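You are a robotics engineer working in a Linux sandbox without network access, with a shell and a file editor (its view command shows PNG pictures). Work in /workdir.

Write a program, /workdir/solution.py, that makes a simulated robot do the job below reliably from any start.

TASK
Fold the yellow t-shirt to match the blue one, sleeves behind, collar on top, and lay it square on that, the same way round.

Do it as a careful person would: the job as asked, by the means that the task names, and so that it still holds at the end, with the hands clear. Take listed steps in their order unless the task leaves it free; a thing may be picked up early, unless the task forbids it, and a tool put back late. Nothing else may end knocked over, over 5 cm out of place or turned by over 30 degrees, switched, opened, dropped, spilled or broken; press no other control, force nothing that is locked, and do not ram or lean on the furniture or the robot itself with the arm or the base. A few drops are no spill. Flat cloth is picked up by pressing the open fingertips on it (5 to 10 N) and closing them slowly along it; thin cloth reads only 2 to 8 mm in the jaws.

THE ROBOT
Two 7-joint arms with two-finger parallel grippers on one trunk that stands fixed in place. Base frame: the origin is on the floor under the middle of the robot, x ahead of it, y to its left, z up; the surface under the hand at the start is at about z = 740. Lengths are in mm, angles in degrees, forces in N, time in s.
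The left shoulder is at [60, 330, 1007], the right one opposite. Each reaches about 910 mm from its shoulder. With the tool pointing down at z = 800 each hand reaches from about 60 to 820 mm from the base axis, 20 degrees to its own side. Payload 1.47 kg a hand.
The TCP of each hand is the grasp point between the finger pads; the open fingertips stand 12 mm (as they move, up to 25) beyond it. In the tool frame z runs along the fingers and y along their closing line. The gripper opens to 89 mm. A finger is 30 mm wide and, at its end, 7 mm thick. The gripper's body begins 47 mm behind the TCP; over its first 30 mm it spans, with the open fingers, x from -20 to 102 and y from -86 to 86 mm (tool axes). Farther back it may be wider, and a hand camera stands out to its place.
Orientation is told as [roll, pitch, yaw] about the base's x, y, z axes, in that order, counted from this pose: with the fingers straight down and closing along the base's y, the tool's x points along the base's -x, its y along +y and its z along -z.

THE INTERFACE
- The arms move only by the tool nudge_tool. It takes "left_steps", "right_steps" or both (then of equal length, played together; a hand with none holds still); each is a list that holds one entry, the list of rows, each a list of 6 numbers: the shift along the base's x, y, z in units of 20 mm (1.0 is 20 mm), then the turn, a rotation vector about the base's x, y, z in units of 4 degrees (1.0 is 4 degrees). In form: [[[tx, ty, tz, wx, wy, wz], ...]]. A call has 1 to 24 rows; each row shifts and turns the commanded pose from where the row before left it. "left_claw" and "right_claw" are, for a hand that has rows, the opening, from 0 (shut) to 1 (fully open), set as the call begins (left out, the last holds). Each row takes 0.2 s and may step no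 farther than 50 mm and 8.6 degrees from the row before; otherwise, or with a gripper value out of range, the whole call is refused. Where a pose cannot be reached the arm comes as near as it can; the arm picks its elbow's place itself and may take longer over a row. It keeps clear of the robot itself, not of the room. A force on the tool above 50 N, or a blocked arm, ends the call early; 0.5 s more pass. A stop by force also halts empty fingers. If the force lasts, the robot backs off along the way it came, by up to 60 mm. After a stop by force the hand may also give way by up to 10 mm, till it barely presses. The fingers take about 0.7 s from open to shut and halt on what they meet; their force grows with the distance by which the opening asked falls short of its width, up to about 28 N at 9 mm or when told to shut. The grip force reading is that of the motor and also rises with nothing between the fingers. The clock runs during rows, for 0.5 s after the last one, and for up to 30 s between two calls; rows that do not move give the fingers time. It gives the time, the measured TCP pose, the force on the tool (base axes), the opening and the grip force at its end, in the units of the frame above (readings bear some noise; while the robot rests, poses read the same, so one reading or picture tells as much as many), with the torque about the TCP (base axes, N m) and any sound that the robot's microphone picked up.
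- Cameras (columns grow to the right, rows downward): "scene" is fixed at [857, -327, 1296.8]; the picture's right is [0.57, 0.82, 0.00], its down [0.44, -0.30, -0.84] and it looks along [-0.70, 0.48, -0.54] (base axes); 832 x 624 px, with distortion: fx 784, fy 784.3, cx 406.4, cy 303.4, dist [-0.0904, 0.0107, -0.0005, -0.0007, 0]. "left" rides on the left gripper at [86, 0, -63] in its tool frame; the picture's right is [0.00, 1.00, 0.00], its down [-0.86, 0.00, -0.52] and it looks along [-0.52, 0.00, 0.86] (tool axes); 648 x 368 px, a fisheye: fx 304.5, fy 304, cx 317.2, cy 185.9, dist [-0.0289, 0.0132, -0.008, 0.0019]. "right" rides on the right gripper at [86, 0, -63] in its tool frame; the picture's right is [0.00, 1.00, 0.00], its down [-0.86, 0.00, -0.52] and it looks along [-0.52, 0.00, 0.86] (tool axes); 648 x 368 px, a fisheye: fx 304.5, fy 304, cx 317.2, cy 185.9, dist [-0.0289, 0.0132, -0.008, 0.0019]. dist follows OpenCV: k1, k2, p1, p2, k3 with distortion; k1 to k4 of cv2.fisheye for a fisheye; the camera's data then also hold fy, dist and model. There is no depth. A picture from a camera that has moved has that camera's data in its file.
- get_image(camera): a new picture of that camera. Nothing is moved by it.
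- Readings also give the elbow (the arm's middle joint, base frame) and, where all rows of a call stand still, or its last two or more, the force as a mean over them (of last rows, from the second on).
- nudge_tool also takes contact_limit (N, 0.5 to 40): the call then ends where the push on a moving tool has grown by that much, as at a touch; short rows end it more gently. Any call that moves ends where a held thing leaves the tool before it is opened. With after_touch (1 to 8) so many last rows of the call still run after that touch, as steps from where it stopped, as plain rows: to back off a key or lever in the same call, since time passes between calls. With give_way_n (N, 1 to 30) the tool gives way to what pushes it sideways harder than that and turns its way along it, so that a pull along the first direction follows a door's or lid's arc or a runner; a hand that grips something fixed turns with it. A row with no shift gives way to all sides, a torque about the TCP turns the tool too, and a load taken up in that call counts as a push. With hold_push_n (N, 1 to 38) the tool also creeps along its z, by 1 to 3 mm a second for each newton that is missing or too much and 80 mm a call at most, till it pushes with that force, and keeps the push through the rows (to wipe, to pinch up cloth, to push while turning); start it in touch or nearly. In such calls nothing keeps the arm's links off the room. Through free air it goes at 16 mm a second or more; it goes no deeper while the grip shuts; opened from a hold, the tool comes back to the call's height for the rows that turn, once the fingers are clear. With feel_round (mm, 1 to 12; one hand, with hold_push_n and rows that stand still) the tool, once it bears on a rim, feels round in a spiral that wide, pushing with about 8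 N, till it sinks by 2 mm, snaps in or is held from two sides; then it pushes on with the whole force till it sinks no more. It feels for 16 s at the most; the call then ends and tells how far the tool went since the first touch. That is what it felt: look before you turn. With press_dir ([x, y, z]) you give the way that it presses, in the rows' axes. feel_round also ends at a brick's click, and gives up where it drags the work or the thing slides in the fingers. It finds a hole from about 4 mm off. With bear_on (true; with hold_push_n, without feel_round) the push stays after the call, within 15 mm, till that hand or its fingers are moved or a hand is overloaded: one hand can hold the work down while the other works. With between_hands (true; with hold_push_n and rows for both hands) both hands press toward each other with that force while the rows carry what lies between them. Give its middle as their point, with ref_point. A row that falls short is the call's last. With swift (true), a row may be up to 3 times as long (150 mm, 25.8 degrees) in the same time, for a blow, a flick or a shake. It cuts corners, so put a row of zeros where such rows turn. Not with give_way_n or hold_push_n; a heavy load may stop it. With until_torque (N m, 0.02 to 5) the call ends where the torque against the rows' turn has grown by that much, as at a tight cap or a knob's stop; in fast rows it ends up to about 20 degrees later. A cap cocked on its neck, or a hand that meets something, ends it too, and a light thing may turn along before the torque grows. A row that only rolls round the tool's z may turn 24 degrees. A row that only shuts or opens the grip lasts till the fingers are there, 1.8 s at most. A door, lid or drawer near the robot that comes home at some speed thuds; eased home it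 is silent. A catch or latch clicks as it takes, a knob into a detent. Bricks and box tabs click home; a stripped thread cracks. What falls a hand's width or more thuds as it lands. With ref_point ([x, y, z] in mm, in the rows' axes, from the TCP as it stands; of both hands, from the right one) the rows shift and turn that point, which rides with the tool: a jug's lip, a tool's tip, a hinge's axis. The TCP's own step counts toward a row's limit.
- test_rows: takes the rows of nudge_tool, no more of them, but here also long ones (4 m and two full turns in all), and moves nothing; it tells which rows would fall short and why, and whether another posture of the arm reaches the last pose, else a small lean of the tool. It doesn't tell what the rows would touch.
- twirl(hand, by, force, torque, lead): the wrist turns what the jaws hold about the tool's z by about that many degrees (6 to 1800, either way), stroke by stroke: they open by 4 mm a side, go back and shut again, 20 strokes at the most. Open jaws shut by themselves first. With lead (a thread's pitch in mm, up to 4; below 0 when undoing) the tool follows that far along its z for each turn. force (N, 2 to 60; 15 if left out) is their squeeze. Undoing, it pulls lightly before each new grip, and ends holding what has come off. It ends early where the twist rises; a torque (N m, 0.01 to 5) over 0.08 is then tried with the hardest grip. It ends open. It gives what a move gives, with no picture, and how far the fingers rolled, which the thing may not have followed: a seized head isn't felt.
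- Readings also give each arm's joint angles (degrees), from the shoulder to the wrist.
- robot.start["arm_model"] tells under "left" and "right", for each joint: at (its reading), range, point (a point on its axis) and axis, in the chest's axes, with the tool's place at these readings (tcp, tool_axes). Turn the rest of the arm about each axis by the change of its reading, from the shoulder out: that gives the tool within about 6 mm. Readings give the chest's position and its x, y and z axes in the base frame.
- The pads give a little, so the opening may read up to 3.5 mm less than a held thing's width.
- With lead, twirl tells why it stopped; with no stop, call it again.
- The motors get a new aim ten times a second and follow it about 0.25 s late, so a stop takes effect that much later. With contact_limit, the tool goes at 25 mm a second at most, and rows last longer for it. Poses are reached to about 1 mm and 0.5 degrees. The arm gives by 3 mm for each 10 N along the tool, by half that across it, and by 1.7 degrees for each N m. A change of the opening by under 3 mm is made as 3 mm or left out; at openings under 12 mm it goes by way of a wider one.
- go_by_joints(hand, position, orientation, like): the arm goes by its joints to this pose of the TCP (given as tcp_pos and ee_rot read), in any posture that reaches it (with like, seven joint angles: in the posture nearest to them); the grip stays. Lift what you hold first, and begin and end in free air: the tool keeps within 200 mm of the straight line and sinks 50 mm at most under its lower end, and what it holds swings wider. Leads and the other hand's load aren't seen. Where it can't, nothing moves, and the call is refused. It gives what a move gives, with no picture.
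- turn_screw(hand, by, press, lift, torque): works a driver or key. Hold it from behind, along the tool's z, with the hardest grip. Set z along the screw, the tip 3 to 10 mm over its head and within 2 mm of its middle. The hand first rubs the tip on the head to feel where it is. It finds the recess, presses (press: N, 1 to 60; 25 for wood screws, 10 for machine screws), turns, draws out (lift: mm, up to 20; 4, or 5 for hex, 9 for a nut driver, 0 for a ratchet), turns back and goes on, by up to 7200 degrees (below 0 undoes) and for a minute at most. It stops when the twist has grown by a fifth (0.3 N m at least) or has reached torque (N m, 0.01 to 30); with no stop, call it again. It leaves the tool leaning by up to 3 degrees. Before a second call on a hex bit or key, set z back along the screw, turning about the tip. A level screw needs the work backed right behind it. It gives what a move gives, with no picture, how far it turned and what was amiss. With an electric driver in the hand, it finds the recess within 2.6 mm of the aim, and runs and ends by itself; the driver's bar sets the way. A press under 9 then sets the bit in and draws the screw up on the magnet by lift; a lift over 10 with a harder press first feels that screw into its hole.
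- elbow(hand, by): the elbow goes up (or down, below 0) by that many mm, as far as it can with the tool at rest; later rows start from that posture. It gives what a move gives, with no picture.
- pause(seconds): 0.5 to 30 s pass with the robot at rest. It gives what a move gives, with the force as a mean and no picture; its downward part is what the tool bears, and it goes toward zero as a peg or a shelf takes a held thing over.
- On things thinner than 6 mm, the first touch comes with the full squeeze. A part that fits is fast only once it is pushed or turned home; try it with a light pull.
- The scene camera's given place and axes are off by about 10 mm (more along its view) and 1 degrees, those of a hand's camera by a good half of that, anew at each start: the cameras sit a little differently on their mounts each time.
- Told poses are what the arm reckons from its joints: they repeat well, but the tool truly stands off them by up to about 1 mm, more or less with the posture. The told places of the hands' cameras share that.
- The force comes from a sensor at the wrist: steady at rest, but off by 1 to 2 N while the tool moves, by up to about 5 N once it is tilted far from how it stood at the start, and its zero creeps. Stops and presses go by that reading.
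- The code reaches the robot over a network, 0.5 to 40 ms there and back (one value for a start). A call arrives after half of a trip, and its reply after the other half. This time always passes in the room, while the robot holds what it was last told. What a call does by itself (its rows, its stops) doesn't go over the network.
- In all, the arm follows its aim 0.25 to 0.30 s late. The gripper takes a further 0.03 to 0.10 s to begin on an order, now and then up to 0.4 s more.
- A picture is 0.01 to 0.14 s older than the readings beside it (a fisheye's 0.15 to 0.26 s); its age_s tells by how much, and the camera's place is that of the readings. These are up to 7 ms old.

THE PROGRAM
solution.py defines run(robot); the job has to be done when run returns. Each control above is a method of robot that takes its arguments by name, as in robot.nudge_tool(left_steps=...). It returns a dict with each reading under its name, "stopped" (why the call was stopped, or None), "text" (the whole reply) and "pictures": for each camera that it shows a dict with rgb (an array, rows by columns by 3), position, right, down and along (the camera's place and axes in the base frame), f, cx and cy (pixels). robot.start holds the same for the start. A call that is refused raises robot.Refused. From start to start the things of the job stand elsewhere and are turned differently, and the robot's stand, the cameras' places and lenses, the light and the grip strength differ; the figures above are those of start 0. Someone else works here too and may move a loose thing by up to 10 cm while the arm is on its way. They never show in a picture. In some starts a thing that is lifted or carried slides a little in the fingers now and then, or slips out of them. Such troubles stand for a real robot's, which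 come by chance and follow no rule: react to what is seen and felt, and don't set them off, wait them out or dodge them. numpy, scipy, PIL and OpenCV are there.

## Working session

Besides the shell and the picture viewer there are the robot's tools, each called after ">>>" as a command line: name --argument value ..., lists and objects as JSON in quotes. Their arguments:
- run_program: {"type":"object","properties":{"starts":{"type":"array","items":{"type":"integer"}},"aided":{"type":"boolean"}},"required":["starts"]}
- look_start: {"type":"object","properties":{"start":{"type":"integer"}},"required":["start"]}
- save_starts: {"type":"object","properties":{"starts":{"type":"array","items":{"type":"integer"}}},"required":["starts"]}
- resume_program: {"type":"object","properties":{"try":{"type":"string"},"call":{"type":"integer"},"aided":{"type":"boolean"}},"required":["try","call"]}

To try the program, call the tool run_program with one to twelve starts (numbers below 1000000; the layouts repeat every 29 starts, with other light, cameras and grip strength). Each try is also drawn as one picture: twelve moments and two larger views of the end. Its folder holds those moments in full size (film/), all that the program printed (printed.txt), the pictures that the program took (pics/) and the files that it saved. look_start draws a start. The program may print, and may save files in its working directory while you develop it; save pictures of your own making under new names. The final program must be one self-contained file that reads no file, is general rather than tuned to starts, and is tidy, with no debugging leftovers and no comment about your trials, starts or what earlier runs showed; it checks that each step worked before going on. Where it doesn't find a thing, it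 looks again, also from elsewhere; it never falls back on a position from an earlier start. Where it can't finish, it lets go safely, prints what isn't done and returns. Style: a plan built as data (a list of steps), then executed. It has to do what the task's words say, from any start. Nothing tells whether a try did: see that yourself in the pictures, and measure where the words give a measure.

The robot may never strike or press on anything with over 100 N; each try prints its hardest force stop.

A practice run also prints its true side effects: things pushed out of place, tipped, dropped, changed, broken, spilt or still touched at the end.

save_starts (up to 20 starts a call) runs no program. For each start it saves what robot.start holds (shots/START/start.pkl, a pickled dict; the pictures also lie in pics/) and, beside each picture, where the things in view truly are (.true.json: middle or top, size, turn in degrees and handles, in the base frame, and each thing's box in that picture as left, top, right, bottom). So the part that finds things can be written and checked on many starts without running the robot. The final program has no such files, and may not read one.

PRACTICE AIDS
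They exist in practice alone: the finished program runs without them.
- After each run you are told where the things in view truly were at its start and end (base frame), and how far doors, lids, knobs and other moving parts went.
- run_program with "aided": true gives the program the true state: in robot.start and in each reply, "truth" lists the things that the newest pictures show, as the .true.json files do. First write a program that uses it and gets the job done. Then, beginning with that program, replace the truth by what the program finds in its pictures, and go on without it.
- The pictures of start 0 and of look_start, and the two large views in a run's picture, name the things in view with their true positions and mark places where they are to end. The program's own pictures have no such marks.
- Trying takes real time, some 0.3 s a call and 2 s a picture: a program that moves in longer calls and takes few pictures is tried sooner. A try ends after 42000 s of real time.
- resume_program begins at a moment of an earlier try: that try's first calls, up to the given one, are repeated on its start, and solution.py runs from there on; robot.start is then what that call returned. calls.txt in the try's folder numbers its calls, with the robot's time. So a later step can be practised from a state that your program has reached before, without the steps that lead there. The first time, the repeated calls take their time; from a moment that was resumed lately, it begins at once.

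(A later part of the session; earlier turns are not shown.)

```bash
cd /workdir && wc -l solution.py && cat solution.py | sed -n 1,420p
```

```text
1224 solution.py
"""Fold the yellow t-shirt like the blue one and lay it square on that one.

The shirt is spread face down with its collar toward the robot, its sides are
folded in, its hem is folded up, and the packet is lifted by the fold and turned
over onto the pile. Lengths are in mm and angles in degrees, in the base frame.
"""
from collections import namedtuple
from contextlib import suppress
from functools import partial
from itertools import permutations, product

import cv2
import numpy as np
from scipy import ndimage
from scipy.optimize import least_squares
from scipy.spatial.transform import Rotation

HANDS = ("left", "right")
SIDE = {"left": 1, "right": -1}
TABLE = 740.0                     # height of the table top
PILE_TOP = TABLE + 40.0
STACK_TOP = PILE_TOP + 12.0       # level of the yellow shirt's outline on the pile


class Mishap(Exception):
    """A step did not work out."""


def unit(angle):
    return np.array([np.cos(np.radians(angle)), np.sin(np.radians(angle))])


def bearing(vector):
    return np.degrees(np.arctan2(vector[1], vector[0]))


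def wrap(angle, period=360):
    return (angle + period / 2) % period - period / 2


def norm(vectors):
    return np.linalg.norm(vectors, axis=-1)


class Frame(namedtuple("Frame", "origin angle")):
    """A place on the table, with an axis and a cross axis to the left of it."""

    def at(self, along, across=0.0):
        return (self.origin + np.multiply.outer(along, unit(self.angle))
                + np.multiply.outer(across, unit(self.angle + 90)))

    def moved(self, along, across=0.0, turn=0.0):
        return Frame(self.at(along, across), self.angle + turn)

    def local(self, points):
        return (points - self.origin) @ np.array([unit(self.angle), unit(self.angle + 90)]).T


def between(left, right):
    """The frame midway between two points, with the first on its left, and their distance."""
    return Frame((left[:2] + right[:2]) / 2, wrap(bearing(left - right) - 90)), norm(left - right)


# ---------------------------------------------------------------- postures
# A pose is [x, y, z, heading, lean x, lean y]: the fingertips' place, the way
# that the hand's camera side faces, and the way and angle by which the fingers
# lean from straight down. An aim is a pose and how freely its heading, its
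# pitch (lean along the heading) and its roll (lean across it) may give.

SHOULDER = {hand: np.array([60.0, 330.0 * SIDE[hand], 1007.0]) for hand in HANDS}
TIP, WRIST, WRIST_OFFSET = 24.5, 271.3, 76.0   # from the tips: TCP, wrist joint
UPPER_ARM, FOREARM = 297.7, 351.2
SHORTEST, LONGEST = 245.0, 628.0               # usable span, shoulder to wrist
LOOSE, PINCHING, FIRM = (45, 35, 35), (18, 25, 3), (4, 4, 4)
HAND_BALLS = np.array([(0, 0, -20, 22), (0, 42, -70, 24), (0, -42, -70, 24),
                       (0, 18, -120, 42), (0, -18, -120, 42), (0, 0, -170, 46),
                       (86, 0, -87, 28), (-68, 0, -130, 32), (0, 0, -225, 48),
                       (0, 0, -271, 54)], float)
RADII = np.r_[HAND_BALLS[:, 3], 58, 58, 58, 68, 65]
COLUMNS = np.array([(60, y, z) for y in (-330, 330) for z in (790, 890, 990)], float)


def aim(point, z, heading, lean=(0, 0), slack=LOOSE):
    return np.r_[point[:2], z, heading, lean, slack].astype(float)


def raised(pose, height, slack=LOOSE):
    return aim(pose, pose[2] + height, pose[3], pose[4:6], slack)


def azimuth(hand, point):
    return bearing(point[:2] - SHOULDER[hand][:2])


def reach(hand, point):
    return norm(point[:2] - SHOULDER[hand][:2])


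def easiest(hand, point, heading):
    """Of the two headings with the same closing line, the one nearer to outward."""
    outward = azimuth(hand, point)
    return outward + wrap(heading - outward, 180)


def pitch_and_roll(turn):
    return Frame(0, turn[0]).local(turn[1:])


def tool_axes(pose):
    c, s = unit(pose[3])
    lean = cv2.Rodrigues(np.radians([pose[5], -pose[4], 0.0]))[0]
    return lean @ np.array([[c, s, 0], [s, -c, 0], [0, 0, -1]])


def arm_shape(hand, pose):
    """The span from shoulder to wrist, and the centres of balls that cover the arm."""
    axes, shoulder = tool_axes(pose), SHOULDER[hand]
    wrist = pose[:3] - WRIST * axes[:, 2] - shoulder
    aside = wrist - (wrist @ axes[:, 2]) * axes[:, 2]
    wrist = wrist - aside * min(1.0, WRIST_OFFSET / (norm(aside) + 1e-6))
    span = norm(wrist)
    along = min((span ** 2 + UPPER_ARM ** 2 - FOREARM ** 2) / (2 * span), UPPER_ARM)
    up = np.array([0, 0, 1.0]) - wrist * wrist[2] / span ** 2
    elbow = wrist * along / span + up / norm(up) * np.sqrt(max(UPPER_ARM ** 2 - along ** 2, 0))
    links = [wrist + (elbow - wrist) * part for part in (0, 0.3, 0.65, 1)] + [elbow / 2]
    return span, np.vstack([pose[:3] + HAND_BALLS[:, :3] @ axes.T, shoulder + links])


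def posture(aims, poses, longest=LONGEST, wall=1e4):
    """Poses at the aims' places, turned as little as reach and clearance need."""
    moving = list(aims)
    resting = {hand: arm_shape(hand, poses[hand])[1] for hand in HANDS if hand not in aims}
    before = np.concatenate([poses[hand][3:6] for hand in moving])

    def faults(turns):
        balls, terms = dict(resting), [(turns - before) / 150]
        for hand, turn in zip(moving, turns.reshape(-1, 3)):
            wish = aims[hand]
            span, centres = arm_shape(hand, np.r_[wish[:3], turn])
            balls[hand], body, radii = centres, centres[1:10], RADII[1:10]
            off = np.r_[turn[0] - wish[3], pitch_and_roll(turn) - pitch_and_roll(wish[3:6])]
            limits = np.r_[span - longest, SHORTEST - span,
                           abs(turn[0] - azimuth(hand, wish)) - 135,
                           TABLE + 12 + radii - body[:, 2], body[:, 0] + radii + 25 - wall,
                           (radii[:, None] + 90 - norm(body[:, None] - COLUMNS)).max(1)]
            terms += [off / wish[6:], np.maximum(limits, 0) / 1.5]
        gaps = norm(balls["left"][:, None] - balls["right"]) - RADII[:, None] - RADII
        return np.concatenate(terms + [np.maximum(18 - gaps, 0).ravel() / 2.5])

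    wished = np.concatenate([aims[hand][3:6] for hand in moving])
    fit = least_squares(faults, (wished + before) / 2, xtol=1e-3, ftol=1e-3, max_nfev=40)
    found = {hand: np.r_[aims[hand][:3], turn] for hand, turn in zip(moving, fit.x.reshape(-1, 3))}
    return {**poses, **found}


def rows_between(start, end, count):
    poses = np.linspace(start, end, count + 1)
    axes = np.array([tool_axes(pose) for pose in poses])
    turns = Rotation.from_matrix(axes[1:] @ axes[:-1].transpose(0, 2, 1)).as_rotvec(degrees=True)
    return np.c_[np.diff(poses[:, :3] - TIP * axes[:, :, 2], axis=0) / 20, turns / 4]


# ------------------------------------------------------------------ moving

class Arms:
    """Both arms: planned moves, pinching and letting go."""

    def __init__(self, robot):
        self.robot = robot
        self.reading = robot.pause(seconds=0.5)
        self.holding = ()
        self.wall = 1e4

    def poses(self):
        found = {}
        for hand in HANDS:
            turn = Rotation.from_euler("xyz", self.reading[hand + "_ee_rot"], degrees=True)
            camera, fingers = turn.apply([[-1, 0, 0], [0, 0, -1]])
            tips = self.reading[hand + "_tcp_pos"] + TIP * fingers
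            lean = unit(bearing(fingers)) * np.degrees(np.arccos(np.clip(-fingers[2], -1, 1)))
            upright = Rotation.from_rotvec([-lean[1], lean[0], 0], degrees=True).apply(camera)
            outward = azimuth(hand, tips)
            found[hand] = np.r_[tips, outward + wrap(bearing(upright) - outward), lean]
        return found

    def send(self, rows, claw=None, **options):
        for hand in rows:
            options[hand + "_steps"] = [np.asarray(rows[hand], float).tolist()]
            if claw is not None:
                options[hand + "_claw"] = claw
        self.reading = self.robot.nudge_tool(**options)

    def stay(self, hands, count=1, **options):
        self.send({hand: np.zeros((count, 6)) for hand in hands}, **options)

    def check_grip(self):
        for hand in self.holding:
            if self.reading[hand + "_grip_width"] < 0.9:
                raise Mishap(f"the {hand} hand has no hold of the cloth")

    def plan(self, path, longest):
        """Postures along a list of {hand: aim}, each with the index of the aim ahead."""
        poses = self.poses()
        last = {hand: np.r_[poses[hand], wish[6:]] for hand, wish in path[0].items()}
        planned = [(0, poses)]
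        for index, aims in enumerate(path):
            aims = {hand: wish.copy() for hand, wish in aims.items()}
            for hand, wish in aims.items():
                usual = 0.85 * azimuth(hand, wish) + 0.15 * last[hand][3]
                wish[3] = usual + wrap(wish[3] - usual)
            count = int(max(norm(aims[hand][:3] - last[hand][:3]) for hand in aims) // 130) + 1
            for part in np.arange(1, count + 1) / count:
                passing = {hand: last[hand] + (aims[hand] - last[hand]) * part for hand in aims}
                poses = posture(passing, poses, longest, self.wall)
                planned.append((index, poses))
            last = aims
        return planned

    def play(self, planned, hands, step, settle, options):
        """Run planned postures; if an arm falls short, give the index of the aim ahead."""
        turn = 24 if options.get("swift") else 8.2
        rows, ahead, places = [], [], []
        for (_, start), (index, end) in zip(planned, planned[1:]):
            count = 1
            while True:
                leg = np.stack([rows_between(start[hand], end[hand], count) for hand in hands], 1)
                if norm(leg[..., :3]).max() * 20 <= step and norm(leg[..., 3:]).max() * 4 <= turn:
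                    break
                count += 1
            rows += list(leg)
            ahead += [index] * count
            places += list(np.linspace([start[hand][:3] for hand in hands],
                                       [end[hand][:3] for hand in hands], count + 1)[1:])
        rows = np.array(rows + [0 * rows[0]] * settle)
        for first in range(0, len(rows), 24):
            self.send(dict(zip(hands, rows[first:first + 24].transpose(1, 0, 2))), **options)
            self.check_grip()
            if self.reading["stopped"]:
                if "contact_limit" in options:
                    return None
                raise Mishap(f"a move was stopped: {self.reading['stopped']}")
            if any("out of reach" in key for key in self.reading):
                misses = norm(places - np.array([self.poses()[hand][:3] for hand in hands])).max(1)
                first = min(first, len(ahead) - 1)
                return ahead[first + misses[first:first + 24].argmin()] if misses[-1] > 6 else None
        return None

    def move(self, path, step=46, settle=0, **options):
        """Follow a list of {hand: aim}. Where an arm falls short, plan the rest more modestly."""
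        hands = list(path[0])
        for attempt in range(4):
            ahead = self.play(self.plan(path, LONGEST - 8 * attempt), hands, step, settle, options)
            if ahead is None:
                return
            path = path[min(ahead + (attempt > 0), len(path) - 1):]
        if max(norm(self.poses()[hand][:3] - path[-1][hand][:3]) for hand in hands) > 25:
            raise Mishap("a place is out of reach")

    def rest(self):
        """Take each hand to its own side, with the arm untwisted."""
        poses = self.poses()
        if min(pose[2] for pose in poses.values()) < TABLE + 130:
            with suppress(Mishap):
                self.move([{hand: raised(pose, max(TABLE + 150 - pose[2], 0))
                            for hand, pose in poses.items()}])
        away = sorted(HANDS, key=lambda hand: poses[hand][0])
        for _ in range(3):
            away = [hand for hand in away if not self.go_home(hand)]
        if away:
            raise Mishap(f"the {away[0]} arm is hemmed in")

    def go_home(self, hand):
        """Go by the joints; failing that, edge toward home, and say that it is not reached."""
        place = np.array([520.0, 560.0 * SIDE[hand], 1000.0])
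        outward = azimuth(hand, place)
        with suppress(self.robot.Refused):
            self.reading = self.robot.go_by_joints(
                hand=hand, position=(place + [0, 0, TIP]).tolist(),
                orientation=[0.0, 0.0, float(wrap(outward + 180))],
                like=[-SIDE[hand] * outward, 15, 0, 90, 0, 75, 0])
        pose = self.poses()[hand]
        if norm(pose[:3] - place) < 40:
            return True
        with suppress(Mishap):
            self.move([{hand: aim(place, max(pose[2], TABLE + 150), outward)},
                       {hand: aim(place, place[2], outward)}])
        return False

    def hover(self, aims, opening):
        """Bring the open hands over the aims; give the poses in which the tips touch there."""
        for hand, wish in aims.items():
            wish[3] = azimuth(hand, wish) + wrap(wish[3] - azimuth(hand, wish))
        level = posture(aims, {**self.poses(), **{hand: aims[hand][:6] for hand in aims}},
                        LONGEST - 4, self.wall)
        touch = {}
        for hand in aims:
            pose = level[hand]
            pitch, roll = pitch_and_roll(pose[3:])
            corner = np.abs(np.sin(np.radians([pitch, roll]))) @ [14.7, 44.5 * opening + 7]
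            touch[hand] = pose + np.r_[unit(pose[3]) * np.clip(pitch * 0.3, -5, 5), corner, 0, 0, 0]
        self.move([{hand: raised(pose, 120, PINCHING) for hand, pose in touch.items()}],
                  claw=opening, settle=1)
        return touch

    def press_and_close(self, hands, force=7):
        press = dict(hold_push_n=force, press_dir=[0, 0, -1])
        for _ in range(8):
            self.stay(hands, 3, **press)
            if min(self.reading[hand + "_ft_force"][2] for hand in hands) > 0.4 * force:
                break
        self.stay(hands, 2, claw=0, **press)

    def pinch(self, touch):
        """Press the open fingertips on the cloth and close them along it."""
        self.move([{hand: raised(pose, 50, FIRM) for hand, pose in touch.items()}])
        self.move([{hand: raised(pose, 10, FIRM) for hand, pose in touch.items()}], contact_limit=8)
        self.press_and_close(touch)
        self.holding = tuple(touch)
        self.check_grip()

    def pinch_more(self, hands, opening):
        """Open these hands just above their ridge of cloth and gather the next layers into it."""
        self.send(dict.fromkeys(hands, [[0, 0, 0.5, 0, 0, 0]]))
        self.stay(hands, claw=opening)
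        self.press_and_close(hands)
        self.check_grip()

    def release(self, opening, way=None):
        """Open a little and draw the fingers off the cloth: lengthwise, or the given way."""
        hands, self.holding = self.holding, ()
        self.stay(hands, claw=opening)
        poses = {hand: pose for hand, pose in self.poses().items() if hand in hands}
        clear = {hand: pose + np.r_[-35 * tool_axes(pose)[:, 2] if way is None else way, 0, 0, 0]
                 for hand, pose in poses.items()}
        with suppress(Mishap):
            self.move([{hand: raised(pose, 0, FIRM) for hand, pose in clear.items()},
                       {hand: raised(pose, 110) for hand, pose in clear.items()}],
                      step=35 if way is None else 22)


# ------------------------------------------------------------------ seeing
# Pictures are resampled onto a level grid: rows run along x, columns along y.

CELL = 1.5
GRID = np.stack(np.meshgrid(np.arange(130, 1040, CELL), np.arange(-700, 850, CELL),
                            indexing="ij"), -1).astype(np.float32)
Overhead = namedtuple("Overhead", "rgb seen red green")   # red, green: log R/G, log G/B


def to_place(cells):
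    return GRID[0, 0] + np.asarray(cells, float) * CELL


def to_cell(places):
    return (np.asarray(places) - GRID[0, 0]) / CELL


def values_at(image, places):
    return ndimage.map_coordinates(image, to_cell(places).T, order=1, mode="nearest")


def disc(radius):
    return cv2.getStructuringElement(cv2.MORPH_ELLIPSE, (2 * int(radius / CELL) + 1,) * 2)


def filled(polygon):
    cells = np.round(to_cell(polygon)[:, ::-1]).astype(np.int32)
    return cv2.fillPoly(np.zeros(GRID.shape[:2], np.uint8), [cells], 1) > 0


def largest_outline(mask):
    """The outline of the largest patch, as places 2 mm apart, or None."""
    mask = cv2.morphologyEx(mask.astype(np.uint8), cv2.MORPH_OPEN, disc(3))
    mask = cv2.morphologyEx(mask, cv2.MORPH_CLOSE, disc(4.5))
    contours = cv2.findContours(mask, cv2.RETR_EXTERNAL, cv2.CHAIN_APPROX_NONE)[0]
    contour = max(contours, key=cv2.contourArea, default=None)
    if contour is None or cv2.contourArea(contour) * CELL ** 2 < 8000:
        return None
    line = ndimage.gaussian_filter1d(to_place(contour[:, 0, ::-1]), 1.5, axis=0, mode="wrap")
    return resampled(line, 2.0)


def resampled(polygon, spacing):
    closed = np.vstack([polygon, polygon[:1]])
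    run = np.r_[0, np.cumsum(norm(np.diff(closed, axis=0)))]
    return np.c_[tuple(np.interp(np.arange(0, run[-1], spacing), run, part) for part in closed.T)]


def camera_axes(picture):
    return np.array([picture["right"], picture["down"], picture["along"]]).T


def overhead(picture, height):
    """What a hand's camera shows of the level at this height, without its open fingers."""
    offset = np.dstack([GRID, np.full(GRID.shape[:2], height)]) - picture["position"]
    x, y, z = np.moveaxis((offset @ camera_axes(picture)).astype(np.float32), -1, 0)
    radius = np.hypot(x, y) + 1e-6
    angle = np.arctan2(radius, z)
    scale = angle * np.polyval(np.r_[picture["dist"][::-1], 1], angle ** 2) / radius
    column = (picture["f"] * x * scale + picture["cx"]).astype(np.float32)
    row = (picture["fy"] * y * scale + picture["cy"]).astype(np.float32)
    rows, columns = picture["rgb"].shape[:2]
    middle = np.abs(column - columns / 2)
    below = row - 0.62 * rows
    fingers = (below > 0) & (middle > 85 - 0.1 * below) & (middle < 170 + 1.2 * below)
    seen = (angle < 1.0) & (row > 1) & (row < rows - 2) & (middle < columns / 2 - 2) & ~fingers
    rgb = cv2.remap(picture["rgb"], column, row, cv2.INTER_LINEAR).astype(np.float32)
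    logs = np.log(cv2.GaussianBlur(rgb, (0, 0), 0.8) + 4)
    return Overhead(rgb, seen, logs[..., 0] - logs[..., 1], logs[..., 1] - logs[..., 2])


def matching_places(first, second, half=12, search=24):
    """Pairs of cells that show the same patch in two (texture, seen) views."""
    (a, seen_a), (b, seen_b), edge = first, second, half + search
    both = (seen_a & seen_b).astype(np.uint8)
    both[:edge] = both[-edge:] = both[:, :edge] = both[:, -edge:] = 0
    features = cv2.goodFeaturesToTrack(a[..., 0].copy(), 90, 0.01, 10, mask=both, blockSize=11)
    for j, i in [] if features is None else features.reshape(-1, 2).astype(int):
        score = cv2.matchTemplate(b[i - edge:i + edge + 1, j - edge:j + edge + 1],
                                  a[i - half:i + half + 1, j - half:j + half + 1],
```

```bash
cd /workdir && sed -n 420,830p solution.py
```

```text
                                  a[i - half:i + half + 1, j - half:j + half + 1],
                                  cv2.TM_CCOEFF_NORMED)
        m, n = np.unravel_index(score.argmax(), score.shape)
        best = score[m, n]
        if best < 0.8 or not (0 < m < 2 * search and 0 < n < 2 * search):
            continue
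        peak = [(low - high) / (2 * (low + high - 2 * best) - 1e-9)
                for low, _, high in (score[m - 1:m + 2, n], score[m, n - 1:n + 2])]
        score[max(m - 3, 0):m + 4, max(n - 3, 0):n + 4] = -1
        if score.max() < best - 0.06:
            yield (i, j), (i + m - search + peak[0], j + n - search + peak[1])


def mount_errors(pictures, height=TABLE + 15):
    """How each camera truly sits: the shift and turn that make matching rays meet."""
    views = []
    for picture in pictures:
        view = overhead(picture, height)
        logs = np.log(cv2.GaussianBlur(view.rgb, (0, 0), 1) + 12)
        views.append((logs - cv2.GaussianBlur(logs, (0, 0), 10),
                      cv2.erode(view.seen.astype(np.uint8), disc(22)) > 0))
    matches = [((a, b), cells) for a in range(len(views)) for b in range(a)
               for cells in matching_places(views[a], views[b])]
    if len(matches) < 60:
        raise Mishap("the pictures have too little in common")
    shots, cells = (np.array(part) for part in zip(*matches))
    eyes = np.array([picture["position"] for picture in pictures])[shots]
    axes = np.array([camera_axes(picture) for picture in pictures])[shots]
    owner = np.array([HANDS.index(picture["hand"]) for picture in pictures])[shots]
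    rays = np.dstack([to_place(cells), np.full(shots.shape, height)]) - eyes
    rays = np.einsum("nsji,nsj->nsi", axes, rays)
    usual = np.array([4, 4, 4] + [np.radians(0.5)] * 3)

    def gaps(errors):
        errors = errors.reshape(2, 6) * usual
        turns = Rotation.from_rotvec(errors[:, 3:]).as_matrix()[owner]
        starts = eyes + np.einsum("nsij,nsj->nsi", axes, errors[owner, :3])
        ways = np.einsum("nsij,nsj->nsi", axes @ turns, rays)
        across = np.cross(ways[:, 0], ways[:, 1])
        return np.sum((starts[:, 1] - starts[:, 0]) * across, 1) / (norm(across) + 1e-9)

    errors = np.zeros(12)
    for scale in (6, 2, 1):
        errors = least_squares(lambda e: np.r_[gaps(e) / scale, e], errors, loss="cauchy").x
    return dict(zip(HANDS, errors.reshape(2, 6) * usual))


def corrected(picture, error):
    axes = camera_axes(picture)
    right, down, along = (axes @ Rotation.from_rotvec(error[3:]).as_matrix()).T
    return {**picture, "position": picture["position"] + axes @ error[:3],
            "right": right, "down": down, "along": along}


def agreed(masks, views, share):
    """Where more than this share of the views that see a cell have it in their mask."""
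    votes = sum((mask & view.seen).astype(int) for mask, view in zip(masks, views))
    return votes > share * sum(view.seen.astype(int) for view in views)


def all_in_view(pictures, places):
    seen = np.any([overhead(picture, TABLE).seen for picture in pictures], axis=0)
    return cv2.erode(seen.astype(np.uint8), disc(9))[tuple(to_cell(places).astype(int).T)].all()


def is_yellow(view, tint):
    return (view.green - tint[1] > 0.48) & (view.red - tint[0] > 0.1)


def is_blue(view, tint):
    return view.green - tint[1] < -0.08


def is_print(view, tint):
    return (view.red - tint[0] > 0.7) & (view.green - tint[1] < 0.45)


def table_bounds(views, tints):
    """The near, far, right and left edges of the table."""
    top = agreed([(np.abs(view.red - tint[0]) < 0.12) & (np.abs(view.green - tint[1]) < 0.12)
                  for view, tint in zip(views, tints)], views, 0.5)
    outline = largest_outline(cv2.morphologyEx(top.astype(np.uint8), cv2.MORPH_OPEN, disc(15)))
    if outline is None:
        raise Mishap("the table is not to be seen")
    top = filled(cv2.convexHull(outline.astype(np.float32))[:, 0])
    rows, columns = (np.flatnonzero(count > 0.55 * count.max())
                     for count in (top.sum(1), top.sum(0)))
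    (near, right), (far, left) = to_place([(rows[0], columns[0]), (rows[-1], columns[-1])])
    return near, far, right, left


def box_of(outline, toward):
    """The frame and size (length, width) of a boxy outline, its axis nearest to a bearing."""
    def spread(angle):
        local = Frame(outline.mean(0), angle).local(outline)
        low, high = np.percentile(local, [6, 94], axis=0)
        return np.minimum(np.abs(np.c_[local - low, local - high]).min(1), 6).mean()

    frame = Frame(outline.mean(0), min(toward + np.arange(-40, 40.1, 0.5), key=spread))
    local = frame.local(outline)
    low, high = local.min(0), local.max(0)
    low[1], high[1] = np.percentile(local[:, 1], [8, 92])
    return Frame(frame.at(*(low + high) / 2), frame.angle), high - low


def rectangle(frame, size, margin=0.0):
    corners = np.array([(1, 1), (1, -1), (-1, -1), (-1, 1)]) * (np.asarray(size) / 2 + margin)
    return frame.at(*corners.T)


# ----------------------------------------------------------- reading the shirt
# Half of the spread shirt: (way from the collar end, half width).

HALF_SHIRT = np.array([(14, 0), (2, 46), (22, 72), (46, 122), (80, 182), (170, 195),
                       (180, 154), (428, 156), (428, 0)], float)
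LENGTH, HEM = 428.0, 312.0
SHIRT = resampled(np.vstack([HALF_SHIRT, HALF_SHIRT[-2:0:-1] * [1, -1]]), 8.0)
IS_COLLAR = SHIRT[:, 0] < 25
IS_SLEEVE = (SHIRT[:, 0] >= 25) & (SHIRT[:, 0] < 200)
IS_SIDE = (SHIRT[:, 0] >= 200) & (SHIRT[:, 0] < LENGTH - 35)
Corner = namedtuple("Corner", "place outward angle")
NECK_SEAM = 55 * unit(np.arange(115, 246, 5)).T


def dark_lines(view, radius):
    """How much darker seams and creases are than the cloth within a radius of them."""
    logs = np.log(cv2.GaussianBlur(view.rgb[..., 1], (0, 0), 1.5) + 4)
    return cv2.morphologyEx(logs, cv2.MORPH_BLACKHAT, disc(radius))


def collar_offset(lines, frame):
    """How far the seam round the neck lies beside a frame at the shirt's collar end."""
    def match(shift):
        return np.minimum(values_at(lines, frame.at(*(NECK_SEAM + shift).T)), 0.08).mean()

    return max(product(range(-24, 25, 2), range(-50, 51, 2)), key=match)[1]


class Cloth:
    """The yellow shirt as seen from above."""

    def __init__(self, outline, print_mask):
        self.outline = outline
        self.mask = filled(outline)
        self.middle = to_place(ndimage.center_of_mass(self.mask))
        self.area = self.mask.sum() * CELL ** 2
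        self.print = print_mask & self.mask
        self.face_up = self.print.sum() * CELL ** 2 > 120
        inside, outside = (cv2.distanceTransform(part.astype(np.uint8), cv2.DIST_L2, 5)
                           for part in (self.mask, ~self.mask))
        self.depths = (inside - outside) * CELL

    def depth(self, places):
        """How far places lie inside the outline."""
        return values_at(self.depths, places)

    def corners(self, arm=14):
        line = self.outline
        back, on = np.roll(line, arm, 0) - line, np.roll(line, -arm, 0) - line
        angles = np.degrees(np.arccos(np.clip(np.sum(back * on, 1) / norm(back) / norm(on), -1, 1)))
        angles[self.depth(line + (back + on) / 2) < 0] = 180
        sharpest = ndimage.minimum_filter1d(angles, 2 * arm + 1, mode="wrap") == angles
        return [Corner(line[i], bearing(-back[i] - on[i]), angles[i])
                for i in np.flatnonzero(sharpest & (angles < 165))]

    def fitted(self, frame, points, weights):
        """The frame nearby in which these points lie best on the outline, and their misses."""
        def misses(shift):
            return self.depth(Frame(frame.origin + shift[:2], frame.angle + shift[2]).at(*points.T))

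        shift = least_squares(lambda shift: misses(shift) * weights, np.full(3, 0.5),
                              loss="soft_l1", f_scale=3, diff_step=0.05, max_nfev=30).x
        return Frame(frame.origin + shift[:2], wrap(frame.angle + shift[2])), misses(shift)

    def as_spread(self):
        """The frame (collar end, toward the hem) and misses of the best fitting spread shirt."""
        weights = np.where(IS_COLLAR | IS_SIDE, 1.0, 0.08)
        guesses = [Frame(self.middle, angle).moved(-0.55 * LENGTH) for angle in range(0, 360, 10)]
        guesses.sort(key=lambda frame: np.abs(self.depth(frame.at(*SHIRT.T)) * weights).mean())
        return min((self.fitted(frame, SHIRT, weights) for frame in guesses[:6]),
                   key=lambda fit: np.abs(fit[1] * weights).mean())

    def unlike_hem(self, corners):
        """Under 1 for a straight edge of the hem's length, with straight sides square to it."""
        frame, span = between(*(corner.place for corner in corners))
        crumpled = self.area < 0.6 * HEM * LENGTH
        if crumpled or not 0.8 < span / HEM < 1.1 or frame.local(self.middle)[0] > -60:
            return np.inf
        bow = self.lengths(frame.moved(-60), np.linspace(30 - span / 2, span / 2 - 30, 15)) - 60
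        alongs = np.arange(-135, -20, 10)
        widths = np.transpose([self.widths(frame, alongs, side) for side in (1, -1)])
        slopes, ends = np.polyfit(alongs, widths, 1)
        kinks = widths - ends - np.outer(alongs, slopes)
        return np.abs(np.r_[bow / 26, kinks.ravel() / 8.5, slopes / 0.42, slopes.sum() / 0.42,
                            (ends - span / 2) / 33, (ends.sum() + 7 - HEM) / 36]).max()

    def hem(self):
        """The hem's corners, if they show; first the left one, as seen from the collar."""
        likely = [two for two in permutations(self.corners(), 2) if self.unlike_hem(two) < 1]
        return min(likely, key=self.unlike_hem, default=())

    def corner_near(self, place):
        near = [corner for corner in self.corners() if norm(corner.place - place) < 60]
        return min(near, default=None,
                   key=lambda corner: norm(corner.place - place) + corner.angle / 2)

    def farthest(self, angle):
        """The corner that stands out most toward a bearing."""
        return max(self.corners(), key=lambda corner: corner.place @ unit(angle) - corner.angle / 4)

    def ends(self):
        """The two corners that lie farthest apart."""
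        return max(permutations(self.corners(), 2),
                   key=lambda two: norm(two[0].place - two[1].place))

    def extent(self, start, angle):
        """How far the cloth extends from a place toward a bearing."""
        ways = np.arange(0, 480.0)
        inside = np.flatnonzero(self.depth(Frame(start, angle).at(ways)) > 0)
        return ways[inside[-1]] if len(inside) else 0.0

    def lengths(self, frame, acrosses):
        """How far the cloth extends along a frame's axis, at places beside it."""
        return np.array([self.extent(frame.at(0, across), frame.angle) for across in acrosses])

    def widths(self, frame, alongs, side):
        """How far the cloth extends to one side of a frame's axis."""
        return np.array([self.extent(frame.at(along), frame.angle + 90 * side) for along in alongs])


# ----------------------------------------------------------------- the job

# Views for a first look round: x, y, z, heading and pitch of the left and the right hand.
ROUND = [((560, 330, 1080, 0, 25), (560, -230, 1080, 11, 25)),
         ((540, 300, 1170, -90, 50), (540, -200, 1170, 90, 50)),
         ((430, 260, 1000, -45, 55), (430, -200, 1000, 45, 55)),
         ((620, 250, 1000, -125, 35), (620, -200, 1000, 125, 35)),
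         ((520, 200, 1120, 60, 30), (520, -200, 1120, -50, 30))]
INWARD = {"left": -90, "right": 90}
ARC = [(0.08, 0.11), (0.28, 0.27), (0.52, 0.32), (0.8, 0.22), (1, 0)]   # of a fold: way, rise
FLAP_GRIPS = np.array([120, LENGTH - 35])   # from the collar end: sleeve, hem corner
TUCK = np.array([0, 11])                    # folded in farther there, to hide under the chest
TAKEN_UP = 11.0                             # by how much a fold falls short of midway
REFOLD = 21.0                               # how far lifting the packet moves its fold
OVERSIZE = 17.0                             # of a matching shirt's outline over the blue top
TOUCHDOWN = 120                             # from the pile's middle to where the collar lands
PINCH_REACH, HIGH_REACH = 845.0, 897.0      # from a shoulder: on the table, high above it
# Limits for the finished shirt; with each refolding they ease toward what the task allows.
NEAT = {"edges": 19, "size": 19, "jutting": 11.5, "taper": 30, "slant": 6.5, "collar": 19,
        "creases": 7.8, "bare blue": 28}


def pitched(point, z, heading, pitch, slack=LOOSE):
    return aim(point, z, heading, unit(heading) * pitch, slack)


def abreast(frame, span, z, headings, pitch=0, trail=0):
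    """Aims for both hands, side by side on a frame's cross axis, headings counted from its axis."""
    return {hand: aim(frame.at(0, SIDE[hand] * span / 2), z, frame.angle + headings[hand],
                      unit(frame.angle + headings[hand]) * pitch + unit(frame.angle) * trail)
            for hand in HANDS}


def splayed(angle):
    return {hand: -angle * SIDE[hand] for hand in HANDS}


class Job:
    """What is known of the table, and the steps of the job."""

    def __init__(self, robot):
        self.robot = robot
        self.arms = Arms(robot)
        self.errors = {hand: np.zeros(6) for hand in HANDS}
        self.work, self.laid, self.free_edge = None, [], 0
        self.flings = self.lays = self.stacks = self.misses = 0

    # Looking

    def photograph(self, aims):
        self.arms.move([aims], claw=1, settle=2)
        return [corrected({**self.robot.get_image(camera=hand)["pictures"][hand], "hand": hand},
                          self.errors[hand]) for hand in aims]

    def look_round(self, shift=0):
        """Learn how the cameras sit, and find the table, the pile and the shirt."""
        self.errors = {hand: np.zeros(6) for hand in HANDS}
        self.arms.rest()
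        pictures = [picture for views in ROUND for picture in self.photograph(
            {hand: pitched((x, y + shift), *rest) for hand, (x, y, *rest) in zip(HANDS, views)})]
        self.arms.rest()
        self.errors = mount_errors(pictures)
        pictures = [corrected(picture, self.errors[picture["hand"]]) for picture in pictures]
        views = [overhead(picture, TABLE) for picture in pictures]
        core = filled(rectangle(Frame(np.array([550, 50]), 0), (300, 600)))
        colours = [np.dstack([view.red, view.green])[view.seen & core] for view in views]
        self.tints = {hand: np.median(np.vstack(colours[first::2]), axis=0)
                      for first, hand in enumerate(HANDS)}
        self.near, far, right, self.left = table_bounds(
            views, [self.tints[picture["hand"]] for picture in pictures])
        self.arms.wall = far
        self.table = filled(np.array([(self.near - 90, right), (far, right), (far, self.left),
                                      (self.near - 90, self.left)]))
        heap = self.cloth_in(pictures, TABLE + 15, 0.5)
        blue = largest_outline(self.mask_of(pictures, PILE_TOP, 0.5, is_blue))
        if blue is None or heap is None:
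            raise Mishap("the shirts are not both to be seen")
        self.pile, self.pile_size = Frame(blue.mean(0), 0), None
        if not self.find_pile():
            raise Mishap("the blue shirt is not to be seen")
        self.work = self.work_place()
        self.survey(heap.middle)

    def mask_of(self, pictures, height, share, *tests):
        views = [overhead(picture, height) for picture in pictures]
        masks = [np.any([test(view, self.tints[picture["hand"]]) for test in tests], axis=0)
                 for view, picture in zip(views, pictures)]
        return agreed(masks, views, share) & self.table

    def cloth_in(self, pictures, height, share):
        outline = largest_outline(self.mask_of(pictures, height, share, is_yellow, is_print))
        if outline is None:
            return None
        return Cloth(outline, self.mask_of(pictures, height, 0.3, is_print))

    def survey(self, centre):
        """Find the yellow shirt from above; look again where it is not wholly in view."""
        pictures = []
        for attempt in range(5):
            frame = Frame(np.clip(centre, [440, -300], [600, 420]), 0)
            self.arms.rest()
            pictures += self.photograph(abreast(frame, 580 if pictures else 360,
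                                                1100 + 15 * attempt, INWARD, 34))
            self.arms.rest()
            cloth = self.cloth_in(pictures, TABLE + 5, 0.9)
            if cloth is not None and self.gap_to_pile(cloth.middle) == 0:
                cloth = self.cloth_in(pictures, PILE_TOP + 12, 0.9)
            if cloth is None:
                centre, pictures = (550, (-200, 300)[attempt % 2]), []
                continue
            self.cloth, centre = cloth, cloth.middle
            if len(pictures) > 2:
                return
            if abs(np.clip(centre[1], -300, 420) - frame.origin[1]) > 90:
                pictures = []
            elif all_in_view(pictures, cloth.outline):
                return
        raise Mishap("the yellow shirt is not to be seen")

    def look_down(self, place, z=1020):
        hand = "left" if place[1] > 0 else "right"
        outward = azimuth(hand, place)
        pictures = self.photograph({hand: pitched(place - 85 * unit(outward), z, outward, 31)})
        self.arms.rest()
        return pictures

    def find_pile(self):
        """Note the blue shirt's middle and the way to its collar; say whether all of it shows."""
        place = self.pile.origin
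        for z in (1020, 1060, 1100):
            pictures = self.look_down(place, z)
            outline = largest_outline(self.mask_of(pictures, PILE_TOP - 6, 0, is_blue, is_print))
            if outline is None:
                continue
            before, place = place, outline.mean(0)
            apple = self.mask_of(pictures, PILE_TOP - 6, 0, is_print) & filled(outline)
            if norm(place - before) > 45 or not apple.any():
                continue
            pile, size = box_of(outline, bearing(place - to_place(ndimage.center_of_mass(apple))))
            if self.pile_size is None:
                self.pile_size = size
            if np.abs(size - self.pile_size).max() < 12:
                self.pile = pile
                return True
        return False

    def gap_to_pile(self, places):
        return norm(np.maximum(np.abs(self.pile.local(places)) - self.pile_size / 2, 0)).min()

    def work_place(self):
        """The frame (collar end, toward the hem) of a free place that both hands reach best."""
        def cost(frame):
            shirt = frame.at(*np.vstack([SHIRT, SHIRT * [1, 0]]).T)
            faults = np.maximum([35 - self.gap_to_pile(shirt), self.near - 5 - shirt[:, 0].min(),
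                                 shirt[:, 1].max() + 20 - self.left], 0)
            strains = [np.clip(reach("right", frame.at(120, 190)) - 760, 0, 90) * 0.5,
                       self.near + 28 - frame.origin[0]]
            at_hem = abreast(frame.moved(LENGTH - 10), 100, TABLE, splayed(62), 35)
            for hand, wish in at_hem.items():
                strains += [arm_shape(hand, wish)[0] - LONGEST + 10,
                            (reach(hand, wish) - PINCH_REACH + 15) * 2.5,
                            reach(hand, frame.at(LENGTH - 35, 150 * SIDE[hand])) - 770,
                            (320 - reach(hand, frame.at(0, 50 * SIDE[hand]))) * 0.6]
            return (300 * faults @ faults + np.sum(np.maximum(strains, 0) ** 2)
                    + 5 * frame.angle ** 2 + 0.02 * frame.origin[1] ** 2)

        places = product(self.near + np.arange(-5, 125, 15), range(-160, 520, 20))
        return min((Frame(np.array(place), angle) for place in places
                    for angle in range(-30, 16, 5)), key=cost)

    # Holding

    def take(self, points, headings, opening, pitch=0):
        """Pinch the cloth at a point for each hand."""
        aims = {hand: pitched(point, PILE_TOP if self.gap_to_pile(point) < 28 else TABLE,
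                              headings[hand], pitch, PINCHING) for hand, point in points.items()}
        self.misses += 1
        self.arms.pinch(self.arms.hover(aims, opening))
        self.misses = 0

    def grips(self):
```

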